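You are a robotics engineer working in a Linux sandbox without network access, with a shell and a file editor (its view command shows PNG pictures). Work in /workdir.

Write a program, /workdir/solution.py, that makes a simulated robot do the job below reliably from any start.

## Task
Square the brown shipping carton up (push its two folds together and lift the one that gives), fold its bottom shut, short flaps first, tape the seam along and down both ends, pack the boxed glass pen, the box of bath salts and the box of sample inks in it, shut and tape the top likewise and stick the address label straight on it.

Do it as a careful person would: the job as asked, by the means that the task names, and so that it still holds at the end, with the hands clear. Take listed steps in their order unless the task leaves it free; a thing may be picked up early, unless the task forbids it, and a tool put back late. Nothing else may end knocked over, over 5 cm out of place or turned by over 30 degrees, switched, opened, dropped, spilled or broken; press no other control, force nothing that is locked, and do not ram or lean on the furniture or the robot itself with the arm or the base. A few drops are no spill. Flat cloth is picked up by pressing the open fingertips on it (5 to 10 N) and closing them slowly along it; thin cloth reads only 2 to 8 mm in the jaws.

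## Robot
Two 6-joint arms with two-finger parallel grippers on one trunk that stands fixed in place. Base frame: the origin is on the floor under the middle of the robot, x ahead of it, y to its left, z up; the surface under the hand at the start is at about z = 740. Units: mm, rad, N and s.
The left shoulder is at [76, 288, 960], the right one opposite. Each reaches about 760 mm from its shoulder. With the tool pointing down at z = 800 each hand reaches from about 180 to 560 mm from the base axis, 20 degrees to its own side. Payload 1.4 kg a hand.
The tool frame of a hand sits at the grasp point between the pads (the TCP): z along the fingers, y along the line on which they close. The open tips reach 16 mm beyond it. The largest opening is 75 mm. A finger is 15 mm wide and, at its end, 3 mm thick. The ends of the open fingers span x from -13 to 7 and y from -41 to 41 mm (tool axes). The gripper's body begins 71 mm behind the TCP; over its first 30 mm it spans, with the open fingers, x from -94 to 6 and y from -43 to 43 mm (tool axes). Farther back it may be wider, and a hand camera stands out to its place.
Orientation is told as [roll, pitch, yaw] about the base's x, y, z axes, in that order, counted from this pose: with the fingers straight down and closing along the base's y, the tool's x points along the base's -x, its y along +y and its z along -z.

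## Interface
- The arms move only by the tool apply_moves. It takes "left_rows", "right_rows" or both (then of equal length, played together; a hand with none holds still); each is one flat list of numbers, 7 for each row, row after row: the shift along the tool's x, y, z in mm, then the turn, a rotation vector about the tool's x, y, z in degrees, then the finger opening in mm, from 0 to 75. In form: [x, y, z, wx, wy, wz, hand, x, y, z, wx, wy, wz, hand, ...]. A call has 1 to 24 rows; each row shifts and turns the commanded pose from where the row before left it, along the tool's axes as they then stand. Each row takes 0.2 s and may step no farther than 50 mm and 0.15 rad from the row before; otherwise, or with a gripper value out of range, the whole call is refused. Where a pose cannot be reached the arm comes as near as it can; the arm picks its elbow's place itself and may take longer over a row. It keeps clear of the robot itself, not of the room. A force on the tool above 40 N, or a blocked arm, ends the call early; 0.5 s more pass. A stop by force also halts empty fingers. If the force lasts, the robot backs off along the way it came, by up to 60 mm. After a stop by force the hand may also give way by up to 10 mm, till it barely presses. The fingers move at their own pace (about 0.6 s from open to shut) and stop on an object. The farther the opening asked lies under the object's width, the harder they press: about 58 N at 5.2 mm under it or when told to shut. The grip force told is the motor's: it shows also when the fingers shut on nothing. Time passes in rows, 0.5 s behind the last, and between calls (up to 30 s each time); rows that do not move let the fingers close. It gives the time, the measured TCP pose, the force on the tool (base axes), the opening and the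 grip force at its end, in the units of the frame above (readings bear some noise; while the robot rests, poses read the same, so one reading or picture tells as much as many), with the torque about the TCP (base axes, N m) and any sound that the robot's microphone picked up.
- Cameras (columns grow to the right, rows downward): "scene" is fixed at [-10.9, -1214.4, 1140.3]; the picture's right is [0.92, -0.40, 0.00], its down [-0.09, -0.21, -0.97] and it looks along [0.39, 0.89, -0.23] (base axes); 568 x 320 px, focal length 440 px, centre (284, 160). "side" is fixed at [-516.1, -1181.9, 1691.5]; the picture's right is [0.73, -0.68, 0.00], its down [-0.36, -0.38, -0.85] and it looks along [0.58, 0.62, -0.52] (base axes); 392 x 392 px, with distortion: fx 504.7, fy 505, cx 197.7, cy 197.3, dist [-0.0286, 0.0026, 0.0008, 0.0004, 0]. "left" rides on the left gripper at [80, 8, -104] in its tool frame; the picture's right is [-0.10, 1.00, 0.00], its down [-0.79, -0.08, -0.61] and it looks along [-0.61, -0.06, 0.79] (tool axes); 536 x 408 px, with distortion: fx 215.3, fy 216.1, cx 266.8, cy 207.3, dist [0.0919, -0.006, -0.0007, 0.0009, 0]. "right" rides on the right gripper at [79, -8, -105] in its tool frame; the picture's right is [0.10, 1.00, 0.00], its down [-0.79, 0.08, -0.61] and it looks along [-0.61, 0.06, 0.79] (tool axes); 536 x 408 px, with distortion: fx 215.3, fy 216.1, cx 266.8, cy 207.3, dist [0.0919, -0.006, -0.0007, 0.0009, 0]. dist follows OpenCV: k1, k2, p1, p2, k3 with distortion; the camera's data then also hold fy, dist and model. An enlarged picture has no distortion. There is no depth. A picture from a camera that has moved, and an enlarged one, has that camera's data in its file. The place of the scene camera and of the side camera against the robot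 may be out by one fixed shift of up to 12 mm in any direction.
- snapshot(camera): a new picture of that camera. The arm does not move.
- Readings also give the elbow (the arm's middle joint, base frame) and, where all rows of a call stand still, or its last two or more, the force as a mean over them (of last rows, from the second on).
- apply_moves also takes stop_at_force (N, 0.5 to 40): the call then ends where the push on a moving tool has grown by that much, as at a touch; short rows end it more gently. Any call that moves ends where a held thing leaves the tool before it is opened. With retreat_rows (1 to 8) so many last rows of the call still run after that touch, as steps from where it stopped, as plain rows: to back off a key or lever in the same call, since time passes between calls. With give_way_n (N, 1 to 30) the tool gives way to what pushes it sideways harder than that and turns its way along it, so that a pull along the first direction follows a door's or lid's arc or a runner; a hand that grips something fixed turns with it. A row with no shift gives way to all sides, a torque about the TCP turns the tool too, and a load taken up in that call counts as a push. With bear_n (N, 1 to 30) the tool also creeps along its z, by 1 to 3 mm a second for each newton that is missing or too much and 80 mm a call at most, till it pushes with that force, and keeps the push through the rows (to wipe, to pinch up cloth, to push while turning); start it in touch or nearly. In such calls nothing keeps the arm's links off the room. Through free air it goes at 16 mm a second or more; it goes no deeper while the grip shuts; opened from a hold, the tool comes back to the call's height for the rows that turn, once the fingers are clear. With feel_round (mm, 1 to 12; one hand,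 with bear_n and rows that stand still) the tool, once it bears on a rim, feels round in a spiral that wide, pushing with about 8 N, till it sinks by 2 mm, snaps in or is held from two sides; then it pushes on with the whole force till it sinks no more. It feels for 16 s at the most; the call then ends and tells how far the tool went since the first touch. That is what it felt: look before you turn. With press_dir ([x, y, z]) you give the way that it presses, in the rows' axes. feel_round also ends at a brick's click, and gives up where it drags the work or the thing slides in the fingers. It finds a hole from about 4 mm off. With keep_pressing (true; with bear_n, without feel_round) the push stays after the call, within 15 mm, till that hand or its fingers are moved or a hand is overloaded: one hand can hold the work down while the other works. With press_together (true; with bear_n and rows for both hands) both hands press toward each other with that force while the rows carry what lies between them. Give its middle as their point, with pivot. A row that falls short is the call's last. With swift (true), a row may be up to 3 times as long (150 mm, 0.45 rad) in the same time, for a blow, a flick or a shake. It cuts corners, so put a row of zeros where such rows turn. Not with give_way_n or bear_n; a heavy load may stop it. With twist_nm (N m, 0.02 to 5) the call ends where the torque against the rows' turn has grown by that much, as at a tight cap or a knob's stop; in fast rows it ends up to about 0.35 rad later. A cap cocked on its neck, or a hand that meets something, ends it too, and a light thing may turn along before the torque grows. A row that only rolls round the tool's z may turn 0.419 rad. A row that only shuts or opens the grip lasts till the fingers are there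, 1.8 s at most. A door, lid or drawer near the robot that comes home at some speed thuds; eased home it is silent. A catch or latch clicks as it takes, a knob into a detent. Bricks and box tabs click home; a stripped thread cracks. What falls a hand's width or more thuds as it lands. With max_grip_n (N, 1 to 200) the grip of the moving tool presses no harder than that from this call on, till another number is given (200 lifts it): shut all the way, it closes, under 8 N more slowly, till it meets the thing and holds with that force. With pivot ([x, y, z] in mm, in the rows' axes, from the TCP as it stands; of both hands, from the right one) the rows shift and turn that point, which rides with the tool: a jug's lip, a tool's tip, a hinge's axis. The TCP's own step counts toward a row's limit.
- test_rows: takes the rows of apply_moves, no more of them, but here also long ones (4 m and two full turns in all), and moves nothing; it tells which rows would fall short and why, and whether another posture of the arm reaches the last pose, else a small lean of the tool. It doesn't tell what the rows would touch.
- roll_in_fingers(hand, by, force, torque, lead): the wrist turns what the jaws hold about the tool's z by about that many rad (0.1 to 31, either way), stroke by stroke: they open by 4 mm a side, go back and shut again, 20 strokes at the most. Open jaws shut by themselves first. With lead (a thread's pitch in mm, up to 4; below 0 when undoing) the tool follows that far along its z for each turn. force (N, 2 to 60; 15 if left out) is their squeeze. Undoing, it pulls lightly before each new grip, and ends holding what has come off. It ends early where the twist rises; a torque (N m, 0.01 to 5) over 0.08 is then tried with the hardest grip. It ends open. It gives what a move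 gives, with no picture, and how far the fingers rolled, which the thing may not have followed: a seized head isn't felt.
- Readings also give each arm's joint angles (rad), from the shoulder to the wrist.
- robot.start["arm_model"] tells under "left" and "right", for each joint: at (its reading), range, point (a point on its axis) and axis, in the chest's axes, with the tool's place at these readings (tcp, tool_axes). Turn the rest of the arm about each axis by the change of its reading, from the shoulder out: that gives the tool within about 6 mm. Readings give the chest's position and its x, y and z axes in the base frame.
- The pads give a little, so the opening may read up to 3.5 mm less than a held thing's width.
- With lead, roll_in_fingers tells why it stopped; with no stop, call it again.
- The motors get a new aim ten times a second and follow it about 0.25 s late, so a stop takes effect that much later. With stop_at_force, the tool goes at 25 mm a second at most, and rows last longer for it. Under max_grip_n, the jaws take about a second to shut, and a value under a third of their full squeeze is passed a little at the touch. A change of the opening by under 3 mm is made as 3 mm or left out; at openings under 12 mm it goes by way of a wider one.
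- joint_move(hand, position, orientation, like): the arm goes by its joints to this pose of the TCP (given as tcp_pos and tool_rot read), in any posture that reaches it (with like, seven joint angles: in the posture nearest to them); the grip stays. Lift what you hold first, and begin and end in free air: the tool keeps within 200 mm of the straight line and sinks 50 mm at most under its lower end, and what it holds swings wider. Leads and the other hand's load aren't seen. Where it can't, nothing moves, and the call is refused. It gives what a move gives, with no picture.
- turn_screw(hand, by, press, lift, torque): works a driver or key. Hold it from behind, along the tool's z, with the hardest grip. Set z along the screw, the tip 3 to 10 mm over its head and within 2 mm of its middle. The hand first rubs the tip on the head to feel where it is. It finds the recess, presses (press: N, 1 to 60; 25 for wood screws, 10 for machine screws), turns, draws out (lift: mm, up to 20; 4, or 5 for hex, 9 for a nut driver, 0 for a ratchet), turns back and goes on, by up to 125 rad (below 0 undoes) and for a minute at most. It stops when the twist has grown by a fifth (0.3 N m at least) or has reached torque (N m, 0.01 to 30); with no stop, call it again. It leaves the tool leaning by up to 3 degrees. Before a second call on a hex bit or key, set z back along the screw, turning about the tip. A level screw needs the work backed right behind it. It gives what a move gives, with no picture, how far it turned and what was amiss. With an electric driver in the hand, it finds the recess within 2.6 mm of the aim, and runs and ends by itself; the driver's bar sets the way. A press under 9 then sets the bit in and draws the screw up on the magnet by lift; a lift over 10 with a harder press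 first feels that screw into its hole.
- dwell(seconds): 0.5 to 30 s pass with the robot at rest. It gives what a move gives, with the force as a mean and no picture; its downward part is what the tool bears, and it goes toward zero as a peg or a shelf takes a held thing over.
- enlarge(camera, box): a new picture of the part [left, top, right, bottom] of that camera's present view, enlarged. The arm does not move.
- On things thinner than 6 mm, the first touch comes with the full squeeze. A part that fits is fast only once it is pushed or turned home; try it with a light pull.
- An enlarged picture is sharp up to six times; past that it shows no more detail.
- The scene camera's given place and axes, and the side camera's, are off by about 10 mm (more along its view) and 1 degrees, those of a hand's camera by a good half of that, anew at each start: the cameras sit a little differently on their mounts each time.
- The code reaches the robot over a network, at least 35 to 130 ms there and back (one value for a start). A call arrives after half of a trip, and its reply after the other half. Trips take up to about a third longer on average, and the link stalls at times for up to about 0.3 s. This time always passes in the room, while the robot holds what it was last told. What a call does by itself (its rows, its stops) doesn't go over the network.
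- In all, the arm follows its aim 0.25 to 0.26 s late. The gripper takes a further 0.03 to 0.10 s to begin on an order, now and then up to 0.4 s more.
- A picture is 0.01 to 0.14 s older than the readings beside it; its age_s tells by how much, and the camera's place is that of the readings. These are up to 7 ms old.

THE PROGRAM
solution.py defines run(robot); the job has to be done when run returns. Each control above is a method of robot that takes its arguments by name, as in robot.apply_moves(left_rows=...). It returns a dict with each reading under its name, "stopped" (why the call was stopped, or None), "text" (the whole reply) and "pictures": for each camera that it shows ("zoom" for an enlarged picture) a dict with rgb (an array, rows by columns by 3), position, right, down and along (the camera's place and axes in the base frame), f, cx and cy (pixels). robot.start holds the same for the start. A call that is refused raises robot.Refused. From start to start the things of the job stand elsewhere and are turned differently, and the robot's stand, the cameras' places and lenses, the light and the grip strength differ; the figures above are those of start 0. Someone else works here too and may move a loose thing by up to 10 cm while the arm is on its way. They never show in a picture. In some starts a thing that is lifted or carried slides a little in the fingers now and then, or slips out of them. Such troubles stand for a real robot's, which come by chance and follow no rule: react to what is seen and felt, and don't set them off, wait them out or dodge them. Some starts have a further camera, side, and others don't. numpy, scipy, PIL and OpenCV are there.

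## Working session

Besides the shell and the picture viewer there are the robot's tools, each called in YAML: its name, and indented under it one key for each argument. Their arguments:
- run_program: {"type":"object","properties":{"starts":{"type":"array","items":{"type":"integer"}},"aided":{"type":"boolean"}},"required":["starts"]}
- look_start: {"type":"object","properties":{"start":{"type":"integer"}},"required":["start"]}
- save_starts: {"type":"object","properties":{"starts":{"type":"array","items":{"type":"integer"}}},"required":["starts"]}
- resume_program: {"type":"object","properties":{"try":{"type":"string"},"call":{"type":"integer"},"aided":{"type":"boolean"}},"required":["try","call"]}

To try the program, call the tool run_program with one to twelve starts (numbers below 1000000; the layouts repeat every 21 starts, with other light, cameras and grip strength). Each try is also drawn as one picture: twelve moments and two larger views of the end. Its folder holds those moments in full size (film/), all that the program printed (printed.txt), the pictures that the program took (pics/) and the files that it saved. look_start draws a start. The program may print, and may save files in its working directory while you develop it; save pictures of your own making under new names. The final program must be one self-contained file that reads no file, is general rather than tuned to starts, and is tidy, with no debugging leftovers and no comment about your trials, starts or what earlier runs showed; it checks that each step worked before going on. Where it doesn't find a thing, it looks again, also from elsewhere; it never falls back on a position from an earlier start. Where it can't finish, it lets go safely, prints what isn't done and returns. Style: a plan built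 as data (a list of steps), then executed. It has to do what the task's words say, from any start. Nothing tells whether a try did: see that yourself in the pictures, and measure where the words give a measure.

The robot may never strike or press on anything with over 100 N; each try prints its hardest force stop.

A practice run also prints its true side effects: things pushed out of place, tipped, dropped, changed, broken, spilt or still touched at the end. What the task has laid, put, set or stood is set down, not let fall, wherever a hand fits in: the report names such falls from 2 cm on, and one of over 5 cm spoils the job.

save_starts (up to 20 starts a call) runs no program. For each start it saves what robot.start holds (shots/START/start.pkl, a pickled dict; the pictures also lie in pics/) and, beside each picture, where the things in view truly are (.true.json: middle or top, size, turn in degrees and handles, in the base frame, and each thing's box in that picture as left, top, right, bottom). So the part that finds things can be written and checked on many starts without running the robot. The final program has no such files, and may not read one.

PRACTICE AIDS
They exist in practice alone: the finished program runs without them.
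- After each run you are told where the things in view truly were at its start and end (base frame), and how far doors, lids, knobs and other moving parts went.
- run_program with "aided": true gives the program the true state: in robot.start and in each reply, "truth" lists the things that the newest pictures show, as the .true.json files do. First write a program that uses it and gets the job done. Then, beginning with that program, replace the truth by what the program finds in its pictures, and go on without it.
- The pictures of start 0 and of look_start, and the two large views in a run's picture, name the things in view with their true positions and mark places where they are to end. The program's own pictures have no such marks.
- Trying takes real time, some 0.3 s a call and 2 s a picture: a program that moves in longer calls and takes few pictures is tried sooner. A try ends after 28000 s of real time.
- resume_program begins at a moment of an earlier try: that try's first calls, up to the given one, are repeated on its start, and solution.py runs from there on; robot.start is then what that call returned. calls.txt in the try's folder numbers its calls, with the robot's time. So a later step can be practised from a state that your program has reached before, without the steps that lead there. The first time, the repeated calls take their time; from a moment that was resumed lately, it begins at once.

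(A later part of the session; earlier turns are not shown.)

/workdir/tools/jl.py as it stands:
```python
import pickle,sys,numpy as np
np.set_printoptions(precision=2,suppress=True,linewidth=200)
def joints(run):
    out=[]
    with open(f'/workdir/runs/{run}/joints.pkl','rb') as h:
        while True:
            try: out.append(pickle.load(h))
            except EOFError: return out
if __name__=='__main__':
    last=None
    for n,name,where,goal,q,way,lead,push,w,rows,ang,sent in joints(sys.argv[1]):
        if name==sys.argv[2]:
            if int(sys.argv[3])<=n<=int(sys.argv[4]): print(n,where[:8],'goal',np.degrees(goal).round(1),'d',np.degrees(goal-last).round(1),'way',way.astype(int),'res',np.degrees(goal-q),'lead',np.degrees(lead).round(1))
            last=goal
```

```bash
cd /workdir && sed -n '/STEP 5/,$p' runs/082_start11/log.txt | cut -c1-150 | head -24; echo; grep -n "tape gun" runs/082_start8/log.txt | tail -32 | cut -d: -f2- | cut -c1-140
```

```text
74 168s STEP 5 lay the tape gun ready
81 180s   search tape gun [ 629.8 -551.2] 31 err [12.3 -0.5  0. ] 2.3 tilt 0 BAD
81 180s   relook 0 tape gun [ 629.8 -551.2] 31 err [12.3 -0.5  0. ] 2.3 tilt 0 BAD
89 189s   search tape gun [ 626.  -560.2] 30 err [ 4.6 -6.5  0. ] 1.2 tilt 0 
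89 189s   relook 0 tape gun [ 626.  -560.2] 30 err [ 4.6 -6.5  0. ] 1.2 tilt 0 
97 198s   search tape gun [ 627.5 -554.1] 31 err [ 8.9 -1.9  0. ] 1.7 tilt 0 BAD
97 198s   relook 0 tape gun [ 627.5 -554.1] 31 err [ 8.9 -1.9  0. ] 1.7 tilt 0 BAD
103 206s   search tape gun [ 626.4 -559.7] 30 err [ 5.3 -6.3  0. ] 1.2 tilt 0 
103 206s   relook 0 tape gun [ 626.4 -559.7] 30 err [ 5.3 -6.3  0. ] 1.2 tilt 0 
110 214s   search tape gun [ 629.  -560.1] 30 err [ 7.4 -7.9  0. ] 1.1 tilt 0 BAD
110 214s   relook 0 tape gun [ 629.  -560.1] 30 err [ 7.4 -7.9  0. ] 1.1 tilt 0 BAD
110 214s PRINT lay the tape gun ready: the tape gun does not stay where it is seen @ lay_gun_ready>move>take>hover
120 231s   search tape gun [ 623.1 -558.5] 31 err [ 2.9 -3.6  0. ] 2.2 tilt 0 
120 231s   relook 0 tape gun [ 623.1 -558.5] 31 err [ 2.9 -3.6  0. ] 2.2 tilt 0 
127 242s   search tape gun [ 626.5 -558.1] 30 err [ 6.1 -4.9  0. ] 1.5 tilt 0 
127 242s   relook 0 tape gun [ 626.5 -558.1] 30 err [ 6.1 -4.9  0. ] 1.5 tilt 0 
134 249s   search tape gun [ 630.6 -552.9] 31 err [12.2 -2.4  0. ] 1.7 tilt 0 BAD
134 249s   relook 0 tape gun [ 630.6 -552.9] 31 err [12.2 -2.4  0. ] 1.7 tilt 0 BAD
141 257s   search tape gun [ 623.7 -553.9] 31 err [5.7 0.1 0. ] 2.0 tilt 0 
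141 257s   relook 0 tape gun [ 623.7 -553.9] 31 err [5.7 0.1 0. ] 2.0 tilt 0 
148 266s   search tape gun [ 628.6 -556.5] 30 err [ 8.7 -4.6  0. ] 1.3 tilt 0 BAD
148 266s   relook 0 tape gun [ 628.6 -556.5] 30 err [ 8.7 -4.6  0. ] 1.3 tilt 0 BAD
148 266s PRINT lay the tape gun ready: the tape gun does not stay where it is seen @ lay_gun_ready>move>take>hover
158 281s   search tape gun [ 625.1 -558.5] 30 err [ 5.2 -5.9  0. ] 2.0 tilt 0 

116 215s   grasp tape gun [-1.6 -0.1  1.2] [-0.   0.1  0.1] w 21.9 true-old [-3.1 -0.4  0.6] 1
123 222s   relook 1 tape gun [ 392.4 -616.2] 37 err [ 4.9 -1.4  0. ] 0.8 tilt 0 
348 636s   relook 0 tape gun [ 385.8 -621. ] 37 err [-3.3 -1.5  0. ] 0.9 tilt 0 
352 639s   relook 1 tape gun [ 385.9 -621.4] 37 err [-3.5 -1.8  0. ] 0.7 tilt 0 
359 646s   grasp0 tape gun [ 3.1 -0.6 -4.4] [-0.   0.1 -0.1] w 21.9 true-old [3.2 3.7 1.2] 0
361 648s   grasp tape gun [-0.1 -0.3 -2.2] [-0.1 -1.4  0.2] w 21.9 true-old [2.5 2.1 0.7] 0
364 655s   grasp tape gun [-0.4  0.5 -1. ] [ 0.1 -0.9  0. ] w 21.9 true-old [-3.1 -0.9 -3.3] 92
399 723s   grasp tape gun [-0.4 -0.6 -1.4] [-0.2 -1.3  0.2] w 21.9 true-old [ 1.9  2.2 -0.2] 1
406 730s   relook 1 tape gun [ 386.  -620.7] 36 err [-2.2 -1.9  0. ] 0.1 tilt 0 
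778 1312s   relook 1 tape gun [ 384.8 -621.9] 36 err [-3.8 -2.1  0. ] 0.0 tilt 0 
783 1316s   relook 1 tape gun [ 385.3 -620.5] 36 err [-2.5 -1.3  0. ] -0.1 tilt 0 
783 1316s PRINT tape the top: the hand has missed the tape gun @ tape>take
791 1325s   relook 1 tape gun [ 385.3 -622.1] 36 err [-3.5 -2.6  0. ] 0.2 tilt 0 
798 1331s   relook 1 tape gun [ 383.9 -621.8] 36 err [-4.4 -1.5  0. ] -0.1 tilt 0 
798 1331s PRINT tape the top: the hand has missed the tape gun @ tape>take
806 1339s   relook 1 tape gun [ 385.4 -621.6] 36 err [-3.1 -2.2  0. ] 0.2 tilt 0 
811 1344s   relook 1 tape gun [ 385.6 -620.2] 36 err [-2.1 -1.3  0. ] 0.1 tilt 0 
811 1344s PRINT tape the top: the hand has missed the tape gun @ tape>take
819 1352s   relook 1 tape gun [ 385.6 -621.8] 36 err [-3.1 -2.6  0. ] 0.1 tilt 0 
824 1357s   relook 1 tape gun [ 385.3 -620.8] 36 err [-2.8 -1.6  0. ] 0.1 tilt 0 
824 1357s PRINT tape the top: the hand has missed the tape gun @ tape>take
833 1367s   relook 1 tape gun [ 385.  -621.4] 36 err [-3.3 -1.9  0. ] 0.1 tilt 0 
839 1372s   grasp0 tape gun [ 3.4 -2.1 -3.2] [-0.1  1.4 -0.4] w 21.9 true-old [3.  5.6 1.2] 0
841 1375s   grasp tape gun [ 0.  -0.5 -1. ] [-0.2 -0.6  0.3] w 21.9 true-old [3.  5.  0.6] 0
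844 1382s   grasp tape gun [ 0.3 -0.2 -1.4] [-0.2  0.   0.4] w 21.9 true-old [-1.8 -1.7 -4.1] 92
883 1451s   grasp tape gun [ 0.6  0.3 -2. ] [-0.  -0.9  0.1] w 21.9 true-old [1.7 4.1 0.6] 0
890 1458s   relook 1 tape gun [ 385.5 -617.2] 37 err [-2.8 -2.   0. ] 0.8 tilt 0 
986 1620s STEP 22 put the tape gun back
993 1633s   relook 1 tape gun [ 391.2 -613.5] 37 err [ 4.  -2.4  0. ] 1.0 tilt 0 
1003 1642s   grasp0 tape gun [-1.5 -0.9 -2. ] [ 0.1 -0.5  0.1] w 21.9 true-old [-3.2 -0.3  1. ] 0
1006 1646s   grasp tape gun [-1.7  0.   1.2] [-0.  -0.1  0.2] w 21.9 true-old [-4.8  1.2  1.4] 1
1014 1655s   relook 1 tape gun [ 511.2 -515.3] 5 err [ 3.9 -1.   0. ] 1.4 tilt 0 
```

```bash
cd /workdir && awk '$1>=777 && $1<=783' runs/082_start8/trace.txt | cut -c1-150;  awk '$1>=792 && $1<=796' runs/082_start8/trace.txt | cut -c1-150; python3 tools/jl.py 082_start8 right 779 781 | tr -s ' '; python3 tools/jl.py 082_start8 right 792 796 | tr -s ' '; echo; grep -n "missed" runs/082_start[12]/log.txt | cut -d: -f3- | cut -c1-60 | tr '\n' ';'; for r in 1 2; do for n in $(grep "missed" runs/082_start$r/log.txt | head -4 | cut -d' ' -f1); do echo "-- $r $n"; awk -v n=$n '$1>=n-7 && $1<n-1' runs/082_start$r/trace.txt | grep -v look | cut -c1-110; done; done
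```

```text
777 1312s +0.4 settle><lambda>>_ | r [ 371 -653  805] e[-0.8 -0.9 -1. ] 0.2d L1.2 F[ 3 -2  0] w56 
778 0s +0.6 look><lambda>>_ | r [ 371 -653  805] e[-0.8 -0.9 -1. ] 0.2d L1.2 F[ 3 -2  0] w56 
779 1314s +0.7 straight><lambda>>_ | r [ 370 -655  756] e[-0.9 -2.1 -1.8] 0.5d L0.2 F[ 3 -4  0] w56 
780 1314s +0.4 settle><lambda>>_ | r [ 371 -653  752] e[ 0.3  0.7 -5.5] 0.3d L1.2 F[ 4 -9 -3] w56 
781 1315s +0.6 fingers><lambda>>_ | r [ 370 -653  752] e[-0.4  0.  -5.5] 0.3d L0.2 F[ 2 -2 -1] w56 
782 1316s +0.5 straight><lambda>>_ | r [ 372 -655  800] e[ 1.3 -1.4 -5.2] 0.4d L0.2 F[ 0  1 -3] w56 
783 0s +0.5 look><lambda>>_ | r [ 372 -655  800] e[ 1.3 -1.4 -5.2] 0.4d L0.2 F[ 0  1 -3] w56 
792 1326s +0.8 straight><lambda>>_ | r [ 374 -655  759] e[ 2.  -1.5  1.3] 0.3d L0.0 F[-1  1  3] w56 
793 1327s +0.5 settle><lambda>>_ | r [ 371 -652  754] e[-0.8  1.2 -3.7] 0.5d L1.4 F[ 3 -4 -2] w56 
794 1328s +0.4 settle><lambda>>_ | r [ 369 -651  755] e[-2.3  2.6 -2.2] 0.6d L1.4 F[ 3 -6 -2] w56 
795 1329s +0.4 settle><lambda>>_ | r [ 374 -656  762] e[ 2.4 -2.7  4.1] 0.6d L0.8 F[0 1 1] w56 
796 1330s +0.6 fingers><lambda>>_ | r [ 375 -656  762] e[ 3.5 -2.3  4.2] 0.8d L1.4 F[ 1 -1  1] w56 
779 straight goal [-58.6 57.5 71.1 52.8 78.3 85. ] d [-0.2 4.5 3. -7.5 0. -0.2] way [-1 1 1 -1 1 -1] res [ 0.13 -0.78 1.16 -0.73 -0.29 0.02] lead [-0. -0.1 0.1 -0. 0.2 0.2]
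780 settle>< goal [-58.6 57.5 71.1 52.8 78.3 85. ] d [0. 0. 0. 0. 0. 0.] way [ 1 -1 1 -1 -1 -1] res [-0.05 -0.8 0.18 0.35 0.06 0.03] lead [ 0.1 -0.7 1.2 -0.7 -0. 0.2]
781 fingers> goal [-58.6 57.5 71.1 52.8 78.3 85. ] d [0. 0. 0. 0. 0. 0.] way [ 1 -1 1 -1 -1 -1] res [ 0.07 -0.81 0.19 0.34 0.06 0.03] lead [-0. -0.1 0.1 -0. 0.2 0.2]
792 straight goal [-58.5 57.6 70.8 53. 78.3 84.9] d [-0.1 4.9 2.2 -7.1 0. -0.4] way [ 1 1 1 -1 1 -1] res [-0.17 -0.58 1.52 -1.04 -0.16 0.13] lead [0. 0. 0. 0. 0. 0.]
793 settle>< goal [-58.5 57.6 70.8 53. 78.3 84.9] d [0. 0. 0. 0. 0. 0.] way [-1 -1 1 -1 -1 1] res [ 0.13 -0.51 -0.05 0.14 0.34 0.05] lead [-0.2 -0.5 1.4 -0.9 -0.1 0.1]
794 settle>< goal [-58.5 57.6 70.8 53. 78.3 84.9] d [0. 0. 0. 0. 0. 0.] way [ 1 -1 1 1 1 1] res [ 0.02 0.18 -0.86 0.23 -0.17 -0.23] lead [-0. -1. 1.4 -0.8 0.2 0.1]
795 settle>< goal [-58.5 57.6 70.8 53. 78.3 84.9] d [0. 0. 0. 0. 0. 0.] way [ 1 1 -1 1 -1 -1] res [-0.05 0.1 0.81 -0.36 0.08 0.13] lead [-0. -0.8 0.6 -0.6 0. -0.1]
796 fingers> goal [-58.5 57.6 70.8 53. 78.3 84.9] d [0. 0. 0. 0. 0. 0.] way [ 1 1 -1 1 -1 -1] res [-0.17 0.11 0.8 -0.24 0.14 0.19] lead [-0. -1. 1.4 -0.8 0.2 0.1]

78 180s PRINT move the goods out of the way: the hand has mi;365 668s PRINT tape the bottom: the hand has missed the tape;1009 1714s PRINT put the tape gun back: the hand has missed ;1023 1729s PRINT put the tape gun back: the hand has missed ;1049 1755s PRINT put the tape gun back: the hand has missed ;1064 1770s PRINT put the tape gun back: the hand has missed ;1080 1786s PRINT put the tape gun back: the hand has missed ;353 670s PRINT tape the bottom: the hand has missed the tape;366 684s PRINT tape the bottom: the hand has missed the tape;-- 1 78
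71 174s +1.3 travel><lambda>>_ | l [539 158 810] e[-1.2 -0.6  0.5] 0.3d L0.0 F[-9  3 -1] w75 
73 176s +0.9 straight><lambda>>_ | l [542 159 763] e[-1.1 -1.3  2.3] 0.1d L0.0 F[1 0 2] w75 
74 177s +0.5 settle><lambda>>_ | l [546 160 760] e[ 3.4  0.3 -1.3] 0.2d L0.5 F[ 4 -2  0] w75 
75 178s +0.5 settle><lambda>>_ | l [538 163 752] e[-4.8  3.  -9.1] 1.3d L0.8 F[ 9 -2 -1] w75 
76 179s +0.7 fingers><lambda>>_ | l [541 162 757] e[-1.4  1.4 -3.9] 0.7d L0.5 F[-2  1 -2] w75 
-- 1 365
359 663s +0.8 straight><lambda>>_ | r [ 306 -708  759] e[2.  0.8 1.2] 0.3d L0.1 F[ 2 -5  1] w56 
360 664s +0.5 settle><lambda>>_ | r [ 302 -707  756] e[-1.5  1.8 -1.1] 0.7d L0.3 F[-2  6  1] w56 
361 665s +0.5 settle><lambda>>_ | r [ 306 -711  756] e[ 1.8 -2.4 -1.1] 0.5d L0.4 F[ 2 -4 -1] w56 
362 666s +0.5 settle><lambda>>_ | r [ 302 -704  755] e[-2.1  4.9 -2.6] 1.1d L0.3 F[ 1 -2 -2] w56 
363 667s +0.7 fingers><lambda>>_ | r [ 301 -705  754] e[-2.4  4.  -3.3] 1.0d L0.4 F[-1  2 -1] w56 
-- 1 1009
1002 1708s +0.5 settle><lambda>>_ | r [ 315 -700  806] e[-0.5 -1.8 -1.8] 0.3d L2.2 F[ 2 -5  0] w56 
1003 1709s +0.5 settle><lambda>>_ | r [ 315 -696  806] e[-0.6  1.7 -1.8] 0.7d L2.5 F[ 3 -6  0] w56 
1005 1711s +1.0 straight><lambda>>_ | r [ 320 -701  793] e[ 2.2 -4.  33.5] 0.6d L0.9 F[-4  4 13] w56 
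1006 1712s +0.8 settle><lambda>>_ | r [ 318 -701  791] e[ 0.7 -4.  31.5] 2.2d L5.2 F[-4 -2 25] w56 
1007 1713s +1.0 fingers><lambda>>_ | r [ 319 -701  792] e[ 1.9 -3.5 32.8] 2.2d L0.9 F[-6  6 12] w56 
-- 1 1023
1016 1723s +0.5 settle><lambda>>_ | r [ 313 -697  804] e[ 0.2  2.7 -3.4] 0.7d L2.7 F[ 3 -6 -2] w56 
1017 1724s +0.6 settle><lambda>>_ | r [ 312 -700  808] e[-0.3 -0.7  0.3] 0.3d L2.7 F[  4 -11  -1] w56 
1019 1726s +0.9 straight><lambda>>_ | r [ 320 -697  793] e[ 0.2 -0.7 33.4] 0.8d L0.6 F[-5  3 14] w56 
1020 1727s +0.6 settle><lambda>>_ | r [ 319 -698  792] e[-0.  -1.6 32.1] 2.3d L5.1 F[-7  2 25] w56 
1021 1728s +0.8 fingers><lambda>>_ | r [ 319 -698  793] e[-0.4 -1.5 33.2] 2.3d L0.6 F[-6  6 14] w56 
-- 2 353
346 665s +0.8 travel><lambda>>_ | r [ 317 -707  806] e[ 4.5 -0.8  0.2] 0.2d L0.0 F[-7  9  0] w56 
347 666s +0.4 settle><lambda>>_ | r [ 308 -702  797] e[-4.3  4.4 -9. ] 1.6d L1.4 F[ 6 -6 -2] w56 
349 667s +0.8 straight><lambda>>_ | r [ 317 -704  755] e[ 2.1  1.5 -2.8] 0.4d L0.0 F[-1  0  1] w56 
350 668s +0.5 settle><lambda>>_ | r [ 314 -701  754] e[-1.3  4.  -3.2] 0.9d L0.3 F[ 7 -7 -2] w56 
351 669s +0.8 fingers><lambda>>_ | r [ 314 -701  754] e[-1.3  4.8 -3.6] 1.0d L0.0 F[ 3 -3 -2] w56 
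-- 2 366
359 678s +0.6 travel><lambda>>_ | r [ 318 -706  809] e[ 2.8 -0.7  3.4] 0.4d L0.0 F[0 0 2] w56 
360 679s +0.5 settle><lambda>>_ | r [ 313 -702  800] e[-2.2  3.3 -5.5] 0.7d L0.8 F[-4  6  1] w56 
362 681s +0.9 straight><lambda>>_ | r [ 316 -705  758] e[1.7 1.4 0.3] 0.6d L0.0 F[0 0 3] w56 
363 681s +0.5 settle><lambda>>_ | r [ 310 -702  751] e[-4.4  4.  -6.1] 0.9d L0.8 F[ 1  0 -1] w56 
364 683s +0.7 fingers><lambda>>_ | r [ 310 -701  751] e[-4.4  5.4 -6.5] 1.1d L0.0 F[ 0 -1 -1] w56 
```

```bash
cd /workdir && cat src/arm.py
```

```text
# ----------------------------------------------------------------------------------------------------------------------
# The arms
# ----------------------------------------------------------------------------------------------------------------------

HANDS = ("left", "right")
JOINTS = [0, 1, 3, 4, 5, 6]
STIFFNESS = np.array([80.0, 80, 80, 10, 10, 10])                  # N m per rad
FRICTION = np.radians([0.24, 0.65, 0.5, 0.4, 0.48, 0.4])          # how far a moving joint trails its aim
PLAY = np.radians([0.11, 0.045, 0.05, 0.04, 0.03, 0.07])          # how far a link trails its motor
SAG = np.radians([0, 0.045, 0, 0.3, 0.3, 0.3])                    # rad per N m
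LINK_MASSES = np.array([1.4, 1.0, 0.45, 0.4, 0.9])
DRIFT = np.array([[4.3, 0, -0.75], [0, -2.0, 0], [0, 0.45, 0]])   # mm by which the tool shifts per degree of the wrist's offsets
ERROR_SPREAD = np.r_[0.5, 0.5, 0.5, 3, 3, 3, 3, 3, 4, 0.3, 0.3, 0.7, 0.7, 0.7, 0.3, 0.3, 0.3]   # joints, base, camera mount
FINGER = np.array([[-37.7, 0, -30], [-25.4, 0, -10], [-12.3, 0, 8], [-4, 0, 16], [6.2, 0.9, 16], [6.6, 2.7, 8],
                   [6, 6.7, -12], [6.6, 11, -24], [6.6, 16.1, -36], [5.9, 22, -48]])
FINGER_BASES = (np.array([[6.1, 22.6, -56], [6, 24.2, -70], [-25, 24.4, -70]]),
                np.array([[7.9, 22.8, -56], [6.4, 24, -62], [-25, 24, -62]]))
FINGER_BALLS = np.array([[3, 1.5, 12, 4], [-3, 1.5, 12, 4], [1, 2.5, 3, 5], [-10, 2.5, 3, 5], [0, 4, -10, 6],
                         [-18, 4, -10, 6], [-2, 7, -26, 8], [-26, 6, -26, 8], [-6, 11, -42, 12], [-36, 10, -44, 12],
                         [-6, 12, -60, 12], [-32, 12, -60, 12], [-58, 12, -60, 12], [-82, 12, -62, 12]])
PALM_BALLS = np.array([[x, y, -86, 18] for x in (-78, -44, -10) for y in (-27, 0, 27)]
                      + [[-44, 0, -120, 36], [5, 0, -123, 9], [28, 0, -119, 9], [52, 0, -115, 9], [84, 0, -110, 22]])
TIP = np.array([1.0, 0, 16])
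TIP_CORNERS = np.vstack([FINGER[2:6], FINGER[4:6] * [1, -1, 1]]) - TIP


def read_pose(reply, name):
    return pose(reply[name + "_tcp_pos"], Rotation.from_euler("xyz", reply[name + "_tool_rot"]).as_matrix() @ DOWN)


class Arm:
    """One arm. Its angles are those of its links; the motors read them with the errors found by calibration."""

    def __init__(self, name, start):
        self.name, self.side = name, 1 if name == "left" else -1
        model, chest = start["arm_model"][name], pose(start["chest position"], np.array(start["chest axes"]).T)
        tool = np.array(model["tool_axes"])
        low, high = np.array(model["range"])[JOINTS].T
        self.motors = Chain(np.array(model["at"])[JOINTS], apply(chest, np.array(model["point"])[JOINTS]),
                            np.array([chest[:3, :3] @ unit(model["axis"][j]) for j in JOINTS]),
                            chest @ pose(model["tcp"], axes(tool[2], tool[0])), low, high)
        self.mount = pose([79.2, 7.7 * self.side, -104.5], axes([-0.61, -0.06 * self.side, 0.79], [-0.1 * self.side, 1, 0]))
        self.lens, self.grey = Picture(start["pictures"][name]), np.array([128.0, 126, 116])
        self.grip, self.mounted = 75.0, False
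        self.adrift = False                                       # whether the robot's commanded pose may differ from the one sent
        self.unload()
        self.way = np.zeros(6)
        self.errors = np.zeros(len(ERROR_SPREAD))
        self.read(start)
        self.calibrate(self.errors)
        self.resume()

    def read(self, reply):
        self.reading = read_pose(reply, self.name)
        self.angles = np.array(reply[self.name + "_joint angles"])[JOINTS]
        self.force = np.array(reply[self.name + "_contact_force"])
        self.width = reply[self.name + "_grip_width"]

    def unload(self):
        """The hand holds nothing. A load has balls that fill it, a weight and a middle, in the tool's frame."""
        self.held, self.weight, self.middle = np.zeros((0, 4)), 0.0, np.zeros(3)

    def has_lost_load(self):
        return self.weight > 0 and self.width < 10

    @contextmanager
    def supposing(self, **state):
        """For planning, lets the arm be in another state for a while."""
        before = {name: getattr(self, name) for name in state}
        vars(self).update(state)
        try:
            yield
        finally:
            vars(self).update(before)

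    def resume(self):
        """Takes the place where the arm stands as its aim."""
        self.sent, self.goal, self.way = self.reading, self.q, np.zeros(6)
        self.relax()

    def relax(self):
        """Drops the pushes and the corrections that its aim holds."""
        self.lead, self.push, self.thrust = np.zeros(6), np.zeros(6), np.zeros(3)

    def base(self, errors):
        foot = pose(self.motors.points[0])
        return foot @ twist(np.r_[errors[6:11], 0]) @ inv(foot)

    def calibrate(self, errors):
        if hasattr(self, "goal"):
            self.goal = self.links(self.goal - self.offset(self.goal, self.errors), errors)
        self.errors, m, base = errors, self.motors, self.base(errors)
        offset, margin = np.radians(errors[:6]), np.array([0.1, 0.1, 0.08, 0.05, 0.05, 0.06])
        self.chain = Chain(m.q0, apply(base, m.points), m.spins @ base[:3, :3].T, base @ m.tool,
                           np.maximum(m.low + np.maximum(offset, 0) + margin, [-9, -9, 0.5, -9, -9, -9]), m.high + np.minimum(offset, 0) - margin)
        self.camera = self.mount @ twist(errors[11:])
        p = self.chain.points
        crook = p[2] + 60 * unit(unit(p[2] - p[1]) + np.cross(unit(p[3] - p[2]), self.chain.spins[2]))
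        links = [(1, p[1] + s * (p[2] - p[1]), 42) for s in (0, 0.25, 0.5, 0.75, 1)]
        links += [(2, crook + s * (p[3] - crook), 38) for s in np.linspace(0, 1, 6)]
        wrist = p[5] + self.chain.spins[5] * np.dot(p[4] - p[5], self.chain.spins[5])
        links += [(3, p[3], 42), (3, (p[3] + p[4]) / 2, 38), (3, wrist + 58 * unit(p[4] - wrist), 40), (4, wrist, 42)]
        self.link_of = np.array([j for j, _, _ in links])
        self.link_balls = np.array([[*centre, radius] for _, centre, radius in links])

    def drift(self, errors):
        return errors[3:6] @ DRIFT * [1, self.side, 1]

    def offset(self, q, errors):
        """How far links at these angles stand from what their motors read."""
        jacobian = self.motors.jacobians(q)[1][0] * np.c_[[1, 1, 1, 1300, 1300, 1300]]
        return np.radians(errors[:6]) + np.linalg.solve(jacobian @ jacobian.T + 2500 * np.eye(6), np.r_[self.drift(errors), 0, 0, 0]) @ jacobian

    def links(self, bent, errors):
        q = bent + self.offset(bent, errors)
        for _ in range(2):
            q = 0.25 * q + 0.75 * (bent + self.offset(q, errors))
        return q

    def sag(self, q):
        """How far gravity bends each joint beyond its motor."""
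        m = self.motors
        links = m.motions(q)[0]
        p = (links[:, :3, :3] @ m.points[..., None])[..., 0] + links[:, :3, 3]
        spins = (links[:, :3, :3] @ m.spins[..., None])[..., 0]
        middles = np.vstack([(p[1:4] + p[2:5]) / 2, p[5], apply(links[5] @ m.tool, [[-30, 0, -90], self.middle])])
        masses = np.triu(np.ones((6, 6)), -1) * np.r_[LINK_MASSES, self.weight / 9.81]
        moment = masses @ middles - masses.sum(axis=1, keepdims=True) * p
        return SAG * 9.81e-3 * (moment[:, 0] * spins[:, 1] - moment[:, 1] * spins[:, 0])

    @property
    def bent(self):
        """The links' angles, but for the calibrated offsets."""
        return self.angles + self.sag(self.angles) - PLAY * self.way

    @property
    def q(self):
        return self.links(self.bent, self.errors)

    @property
    def tool(self):
        return self.chain.forward(self.q)

    @property
    def target(self):
        return self.chain.forward(self.goal)

    def aim(self, q):
        """The pose to command so that the links come to these angles."""
        motor = q - self.offset(q, self.errors)
        motor = motor - self.sag(motor) + (FRICTION + PLAY) * self.way + self.lead + self.push
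        motor = motor + self.bend_for(q, self.weight * Z, self.middle)
        return self.motors.forward(np.clip(motor, self.motors.low + 0.01, self.motors.high - 0.01))

    def bend_for(self, q, force, at=TIP):
        """How far the joints' aims must lie ahead for a point of the tool to push with this force."""
        tools, jacobians = self.chain.jacobians(q)
        forces = np.broadcast_to(force, (len(tools), 3))
        wrenches = np.hstack([forces, np.cross(tools[:, :3, :3] @ at, forces)])
        return (wrenches[:, None] @ jacobians).reshape(np.shape(q)) * 1e-3 / STIFFNESS

    def lag(self, at=TIP):
        """How far a point of the tool is from where it is wanted."""
        return apply(self.target, at) - apply(self.tool, at)

    def stiffness(self, way):
        """The force in N that it takes to shift the fingertips by a mm in a direction, against the give of the joints."""
        return 1e-3 / (self.bend_for(self.goal, way) ** 2 @ STIFFNESS)

    def hand_balls(self, grip=None):
        """The balls that fill the hand, those of the fingertips last."""
        finger = FINGER_BALLS[::-1] + [0, (self.grip if grip is None else grip) / 2, 0, 0]
        return np.vstack([PALM_BALLS, np.stack([finger, finger * [1, -1, 1, 1]], axis=1).reshape(-1, 4)])

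    def balls(self, qs, grip=None):
        """Centres and radii of the balls that fill the arm, the hand and what it holds, for rows of angles."""
        links = self.chain.motions(qs)
        hand = moved(self.chain.tool, np.vstack([self.held, self.hand_balls(grip)]))
        frames = links[:, self.link_of]
        arm = (frames[..., :3, :3] @ self.link_balls[:, :3, None])[..., 0] + frames[..., :3, 3]
        tool = hand[:, :3] @ links[:, 5, :3, :3].transpose(0, 2, 1) + links[:, 5, None, :3, 3]
        return np.concatenate([arm, tool], axis=1), np.r_[self.link_balls[:, 3], hand[:, 3]]

    def commanded_balls(self, qs, grip=None):
        """The balls as the robot's own guard against collisions takes them: by the motors' aims, wider, without the load."""
        if self.weight:
            qs = qs + self.bend_for(qs, self.weight * Z, self.middle)
        centres, radii = self.balls(qs - np.radians(self.errors[:6]), grip)
        links = len(self.link_balls)
        own = np.r_[:links, links + len(self.held):len(radii)]
        return centres[:, own] - self.errors[6:9] - self.drift(self.errors), radii[own] + np.where(own < links, 11, 2)

    def finger_outline(self, opening):
        """The outline of both fingers as the hand's camera sees it, in the tool's frame, dark on its right."""
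        outlines = []
        for base, side in zip(FINGER_BASES, (self.side, -self.side)):
            points = (np.vstack([FINGER, base]) + [0, opening / 2, 0]) * [1, side, 1]
            outlines.append(points if side > 0 else points[::-1])
        return outlines

    def find_mount(self, picture):
        """Finds where the camera sits on the hand from the outline of the open fingers."""
        outline = apply(inv(self.mount), np.vstack([chain_of(o) for o in self.finger_outline(self.width)]))
        darkness, picture.hidden[:] = -picture.rgb.mean(axis=2) / 70, False
        index, part = along(outline, 6)
        way = outline[index, 1] - outline[index, 0]
        points = outline[index, 0] + part[:, None] * way
        normal = (picture.project(points + 0.01 * way) - picture.project(points))[:, ::-1] * [-1, 1]
        normal *= 3 / np.linalg.norm(normal, axis=1, keepdims=True)
        shifts = np.mgrid[-14:14.1:1, -14:14.1:1, -21:21.1:1.5].reshape(3, -1).T
        pixels = picture.project((points - shifts[:, None]).reshape(-1, 3)).reshape(len(shifts), -1, 2)
        soft = cv2.GaussianBlur(darkness, (0, 0), 1)
        contrast = np.clip(sample(soft, pixels + normal) - sample(soft, pixels - normal), -0.5, 0.5).mean(axis=1)
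        x = np.r_[shifts[contrast.argmax()], 0, 0, 0]
        for search, scale in ((4, 0.8), (3, 0.5), (2, 0.3)):
            edges = Edges(picture, darkness, apply(inv(twist(x)), outline), search, 0.05, spacing=3)
            x, _ = solve(lambda x: edges.residuals(apply(inv(twist(x)), outline)), x, [6, 6, 8, 0.35, 0.35, 0.35], scale=scale)
        if edges.support(apply(inv(twist(x)), outline)).sum() > 0.65 * edges.expected.sum():
            self.mount, self.mounted = self.mount @ twist(x), True
            self.calibrate(self.errors)
        return self.mounted

    def own_mask(self, picture):
        """The pixels of the hand's camera that show the hand itself."""
        mask = np.zeros((picture.height, picture.width), np.uint8)
        corners = np.array([[x, y, z] for x in (8, -94) for y in (-46, 46) for z in (-60, -104)])
        for points in self.finger_outline(self.width) + [corners]:
            pixels = picture.project(apply(inv(self.camera), points))
            cv2.fillConvexPoly(mask, cv2.convexHull(pixels.round().astype(np.int32)), 1)
        return cv2.dilate(mask, np.ones((9, 9), np.uint8)) > 0

    def aimed(self, eyes, at, rolls, above):
        """The tool's poses that put its camera at these eyes, with a point so many degrees above the picture's middle."""
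        sights = unit(at - eyes)
        rights = unit(np.cross(unit((at - self.chain.points[0]) * [1, 1, 0]) + 0.6 * Z, sights))
        turns = np.stack([rights, np.cross(sights, rights), sights], axis=-1) @ spun(Z, np.radians(rolls)) @ spun(X, -np.radians(above))
        return poses_of(eyes, turns) @ inv(self.camera)

    def follow(self, poses):
        """Joint angles along a row of poses, or None where the arm cannot follow it."""
        qs, slack = self.chain.inverse(poses)
        return qs if slack.min() > -0.03 and np.abs(np.diff(np.vstack([self.goal, qs]), axis=0)).max() < 0.7 else None
```

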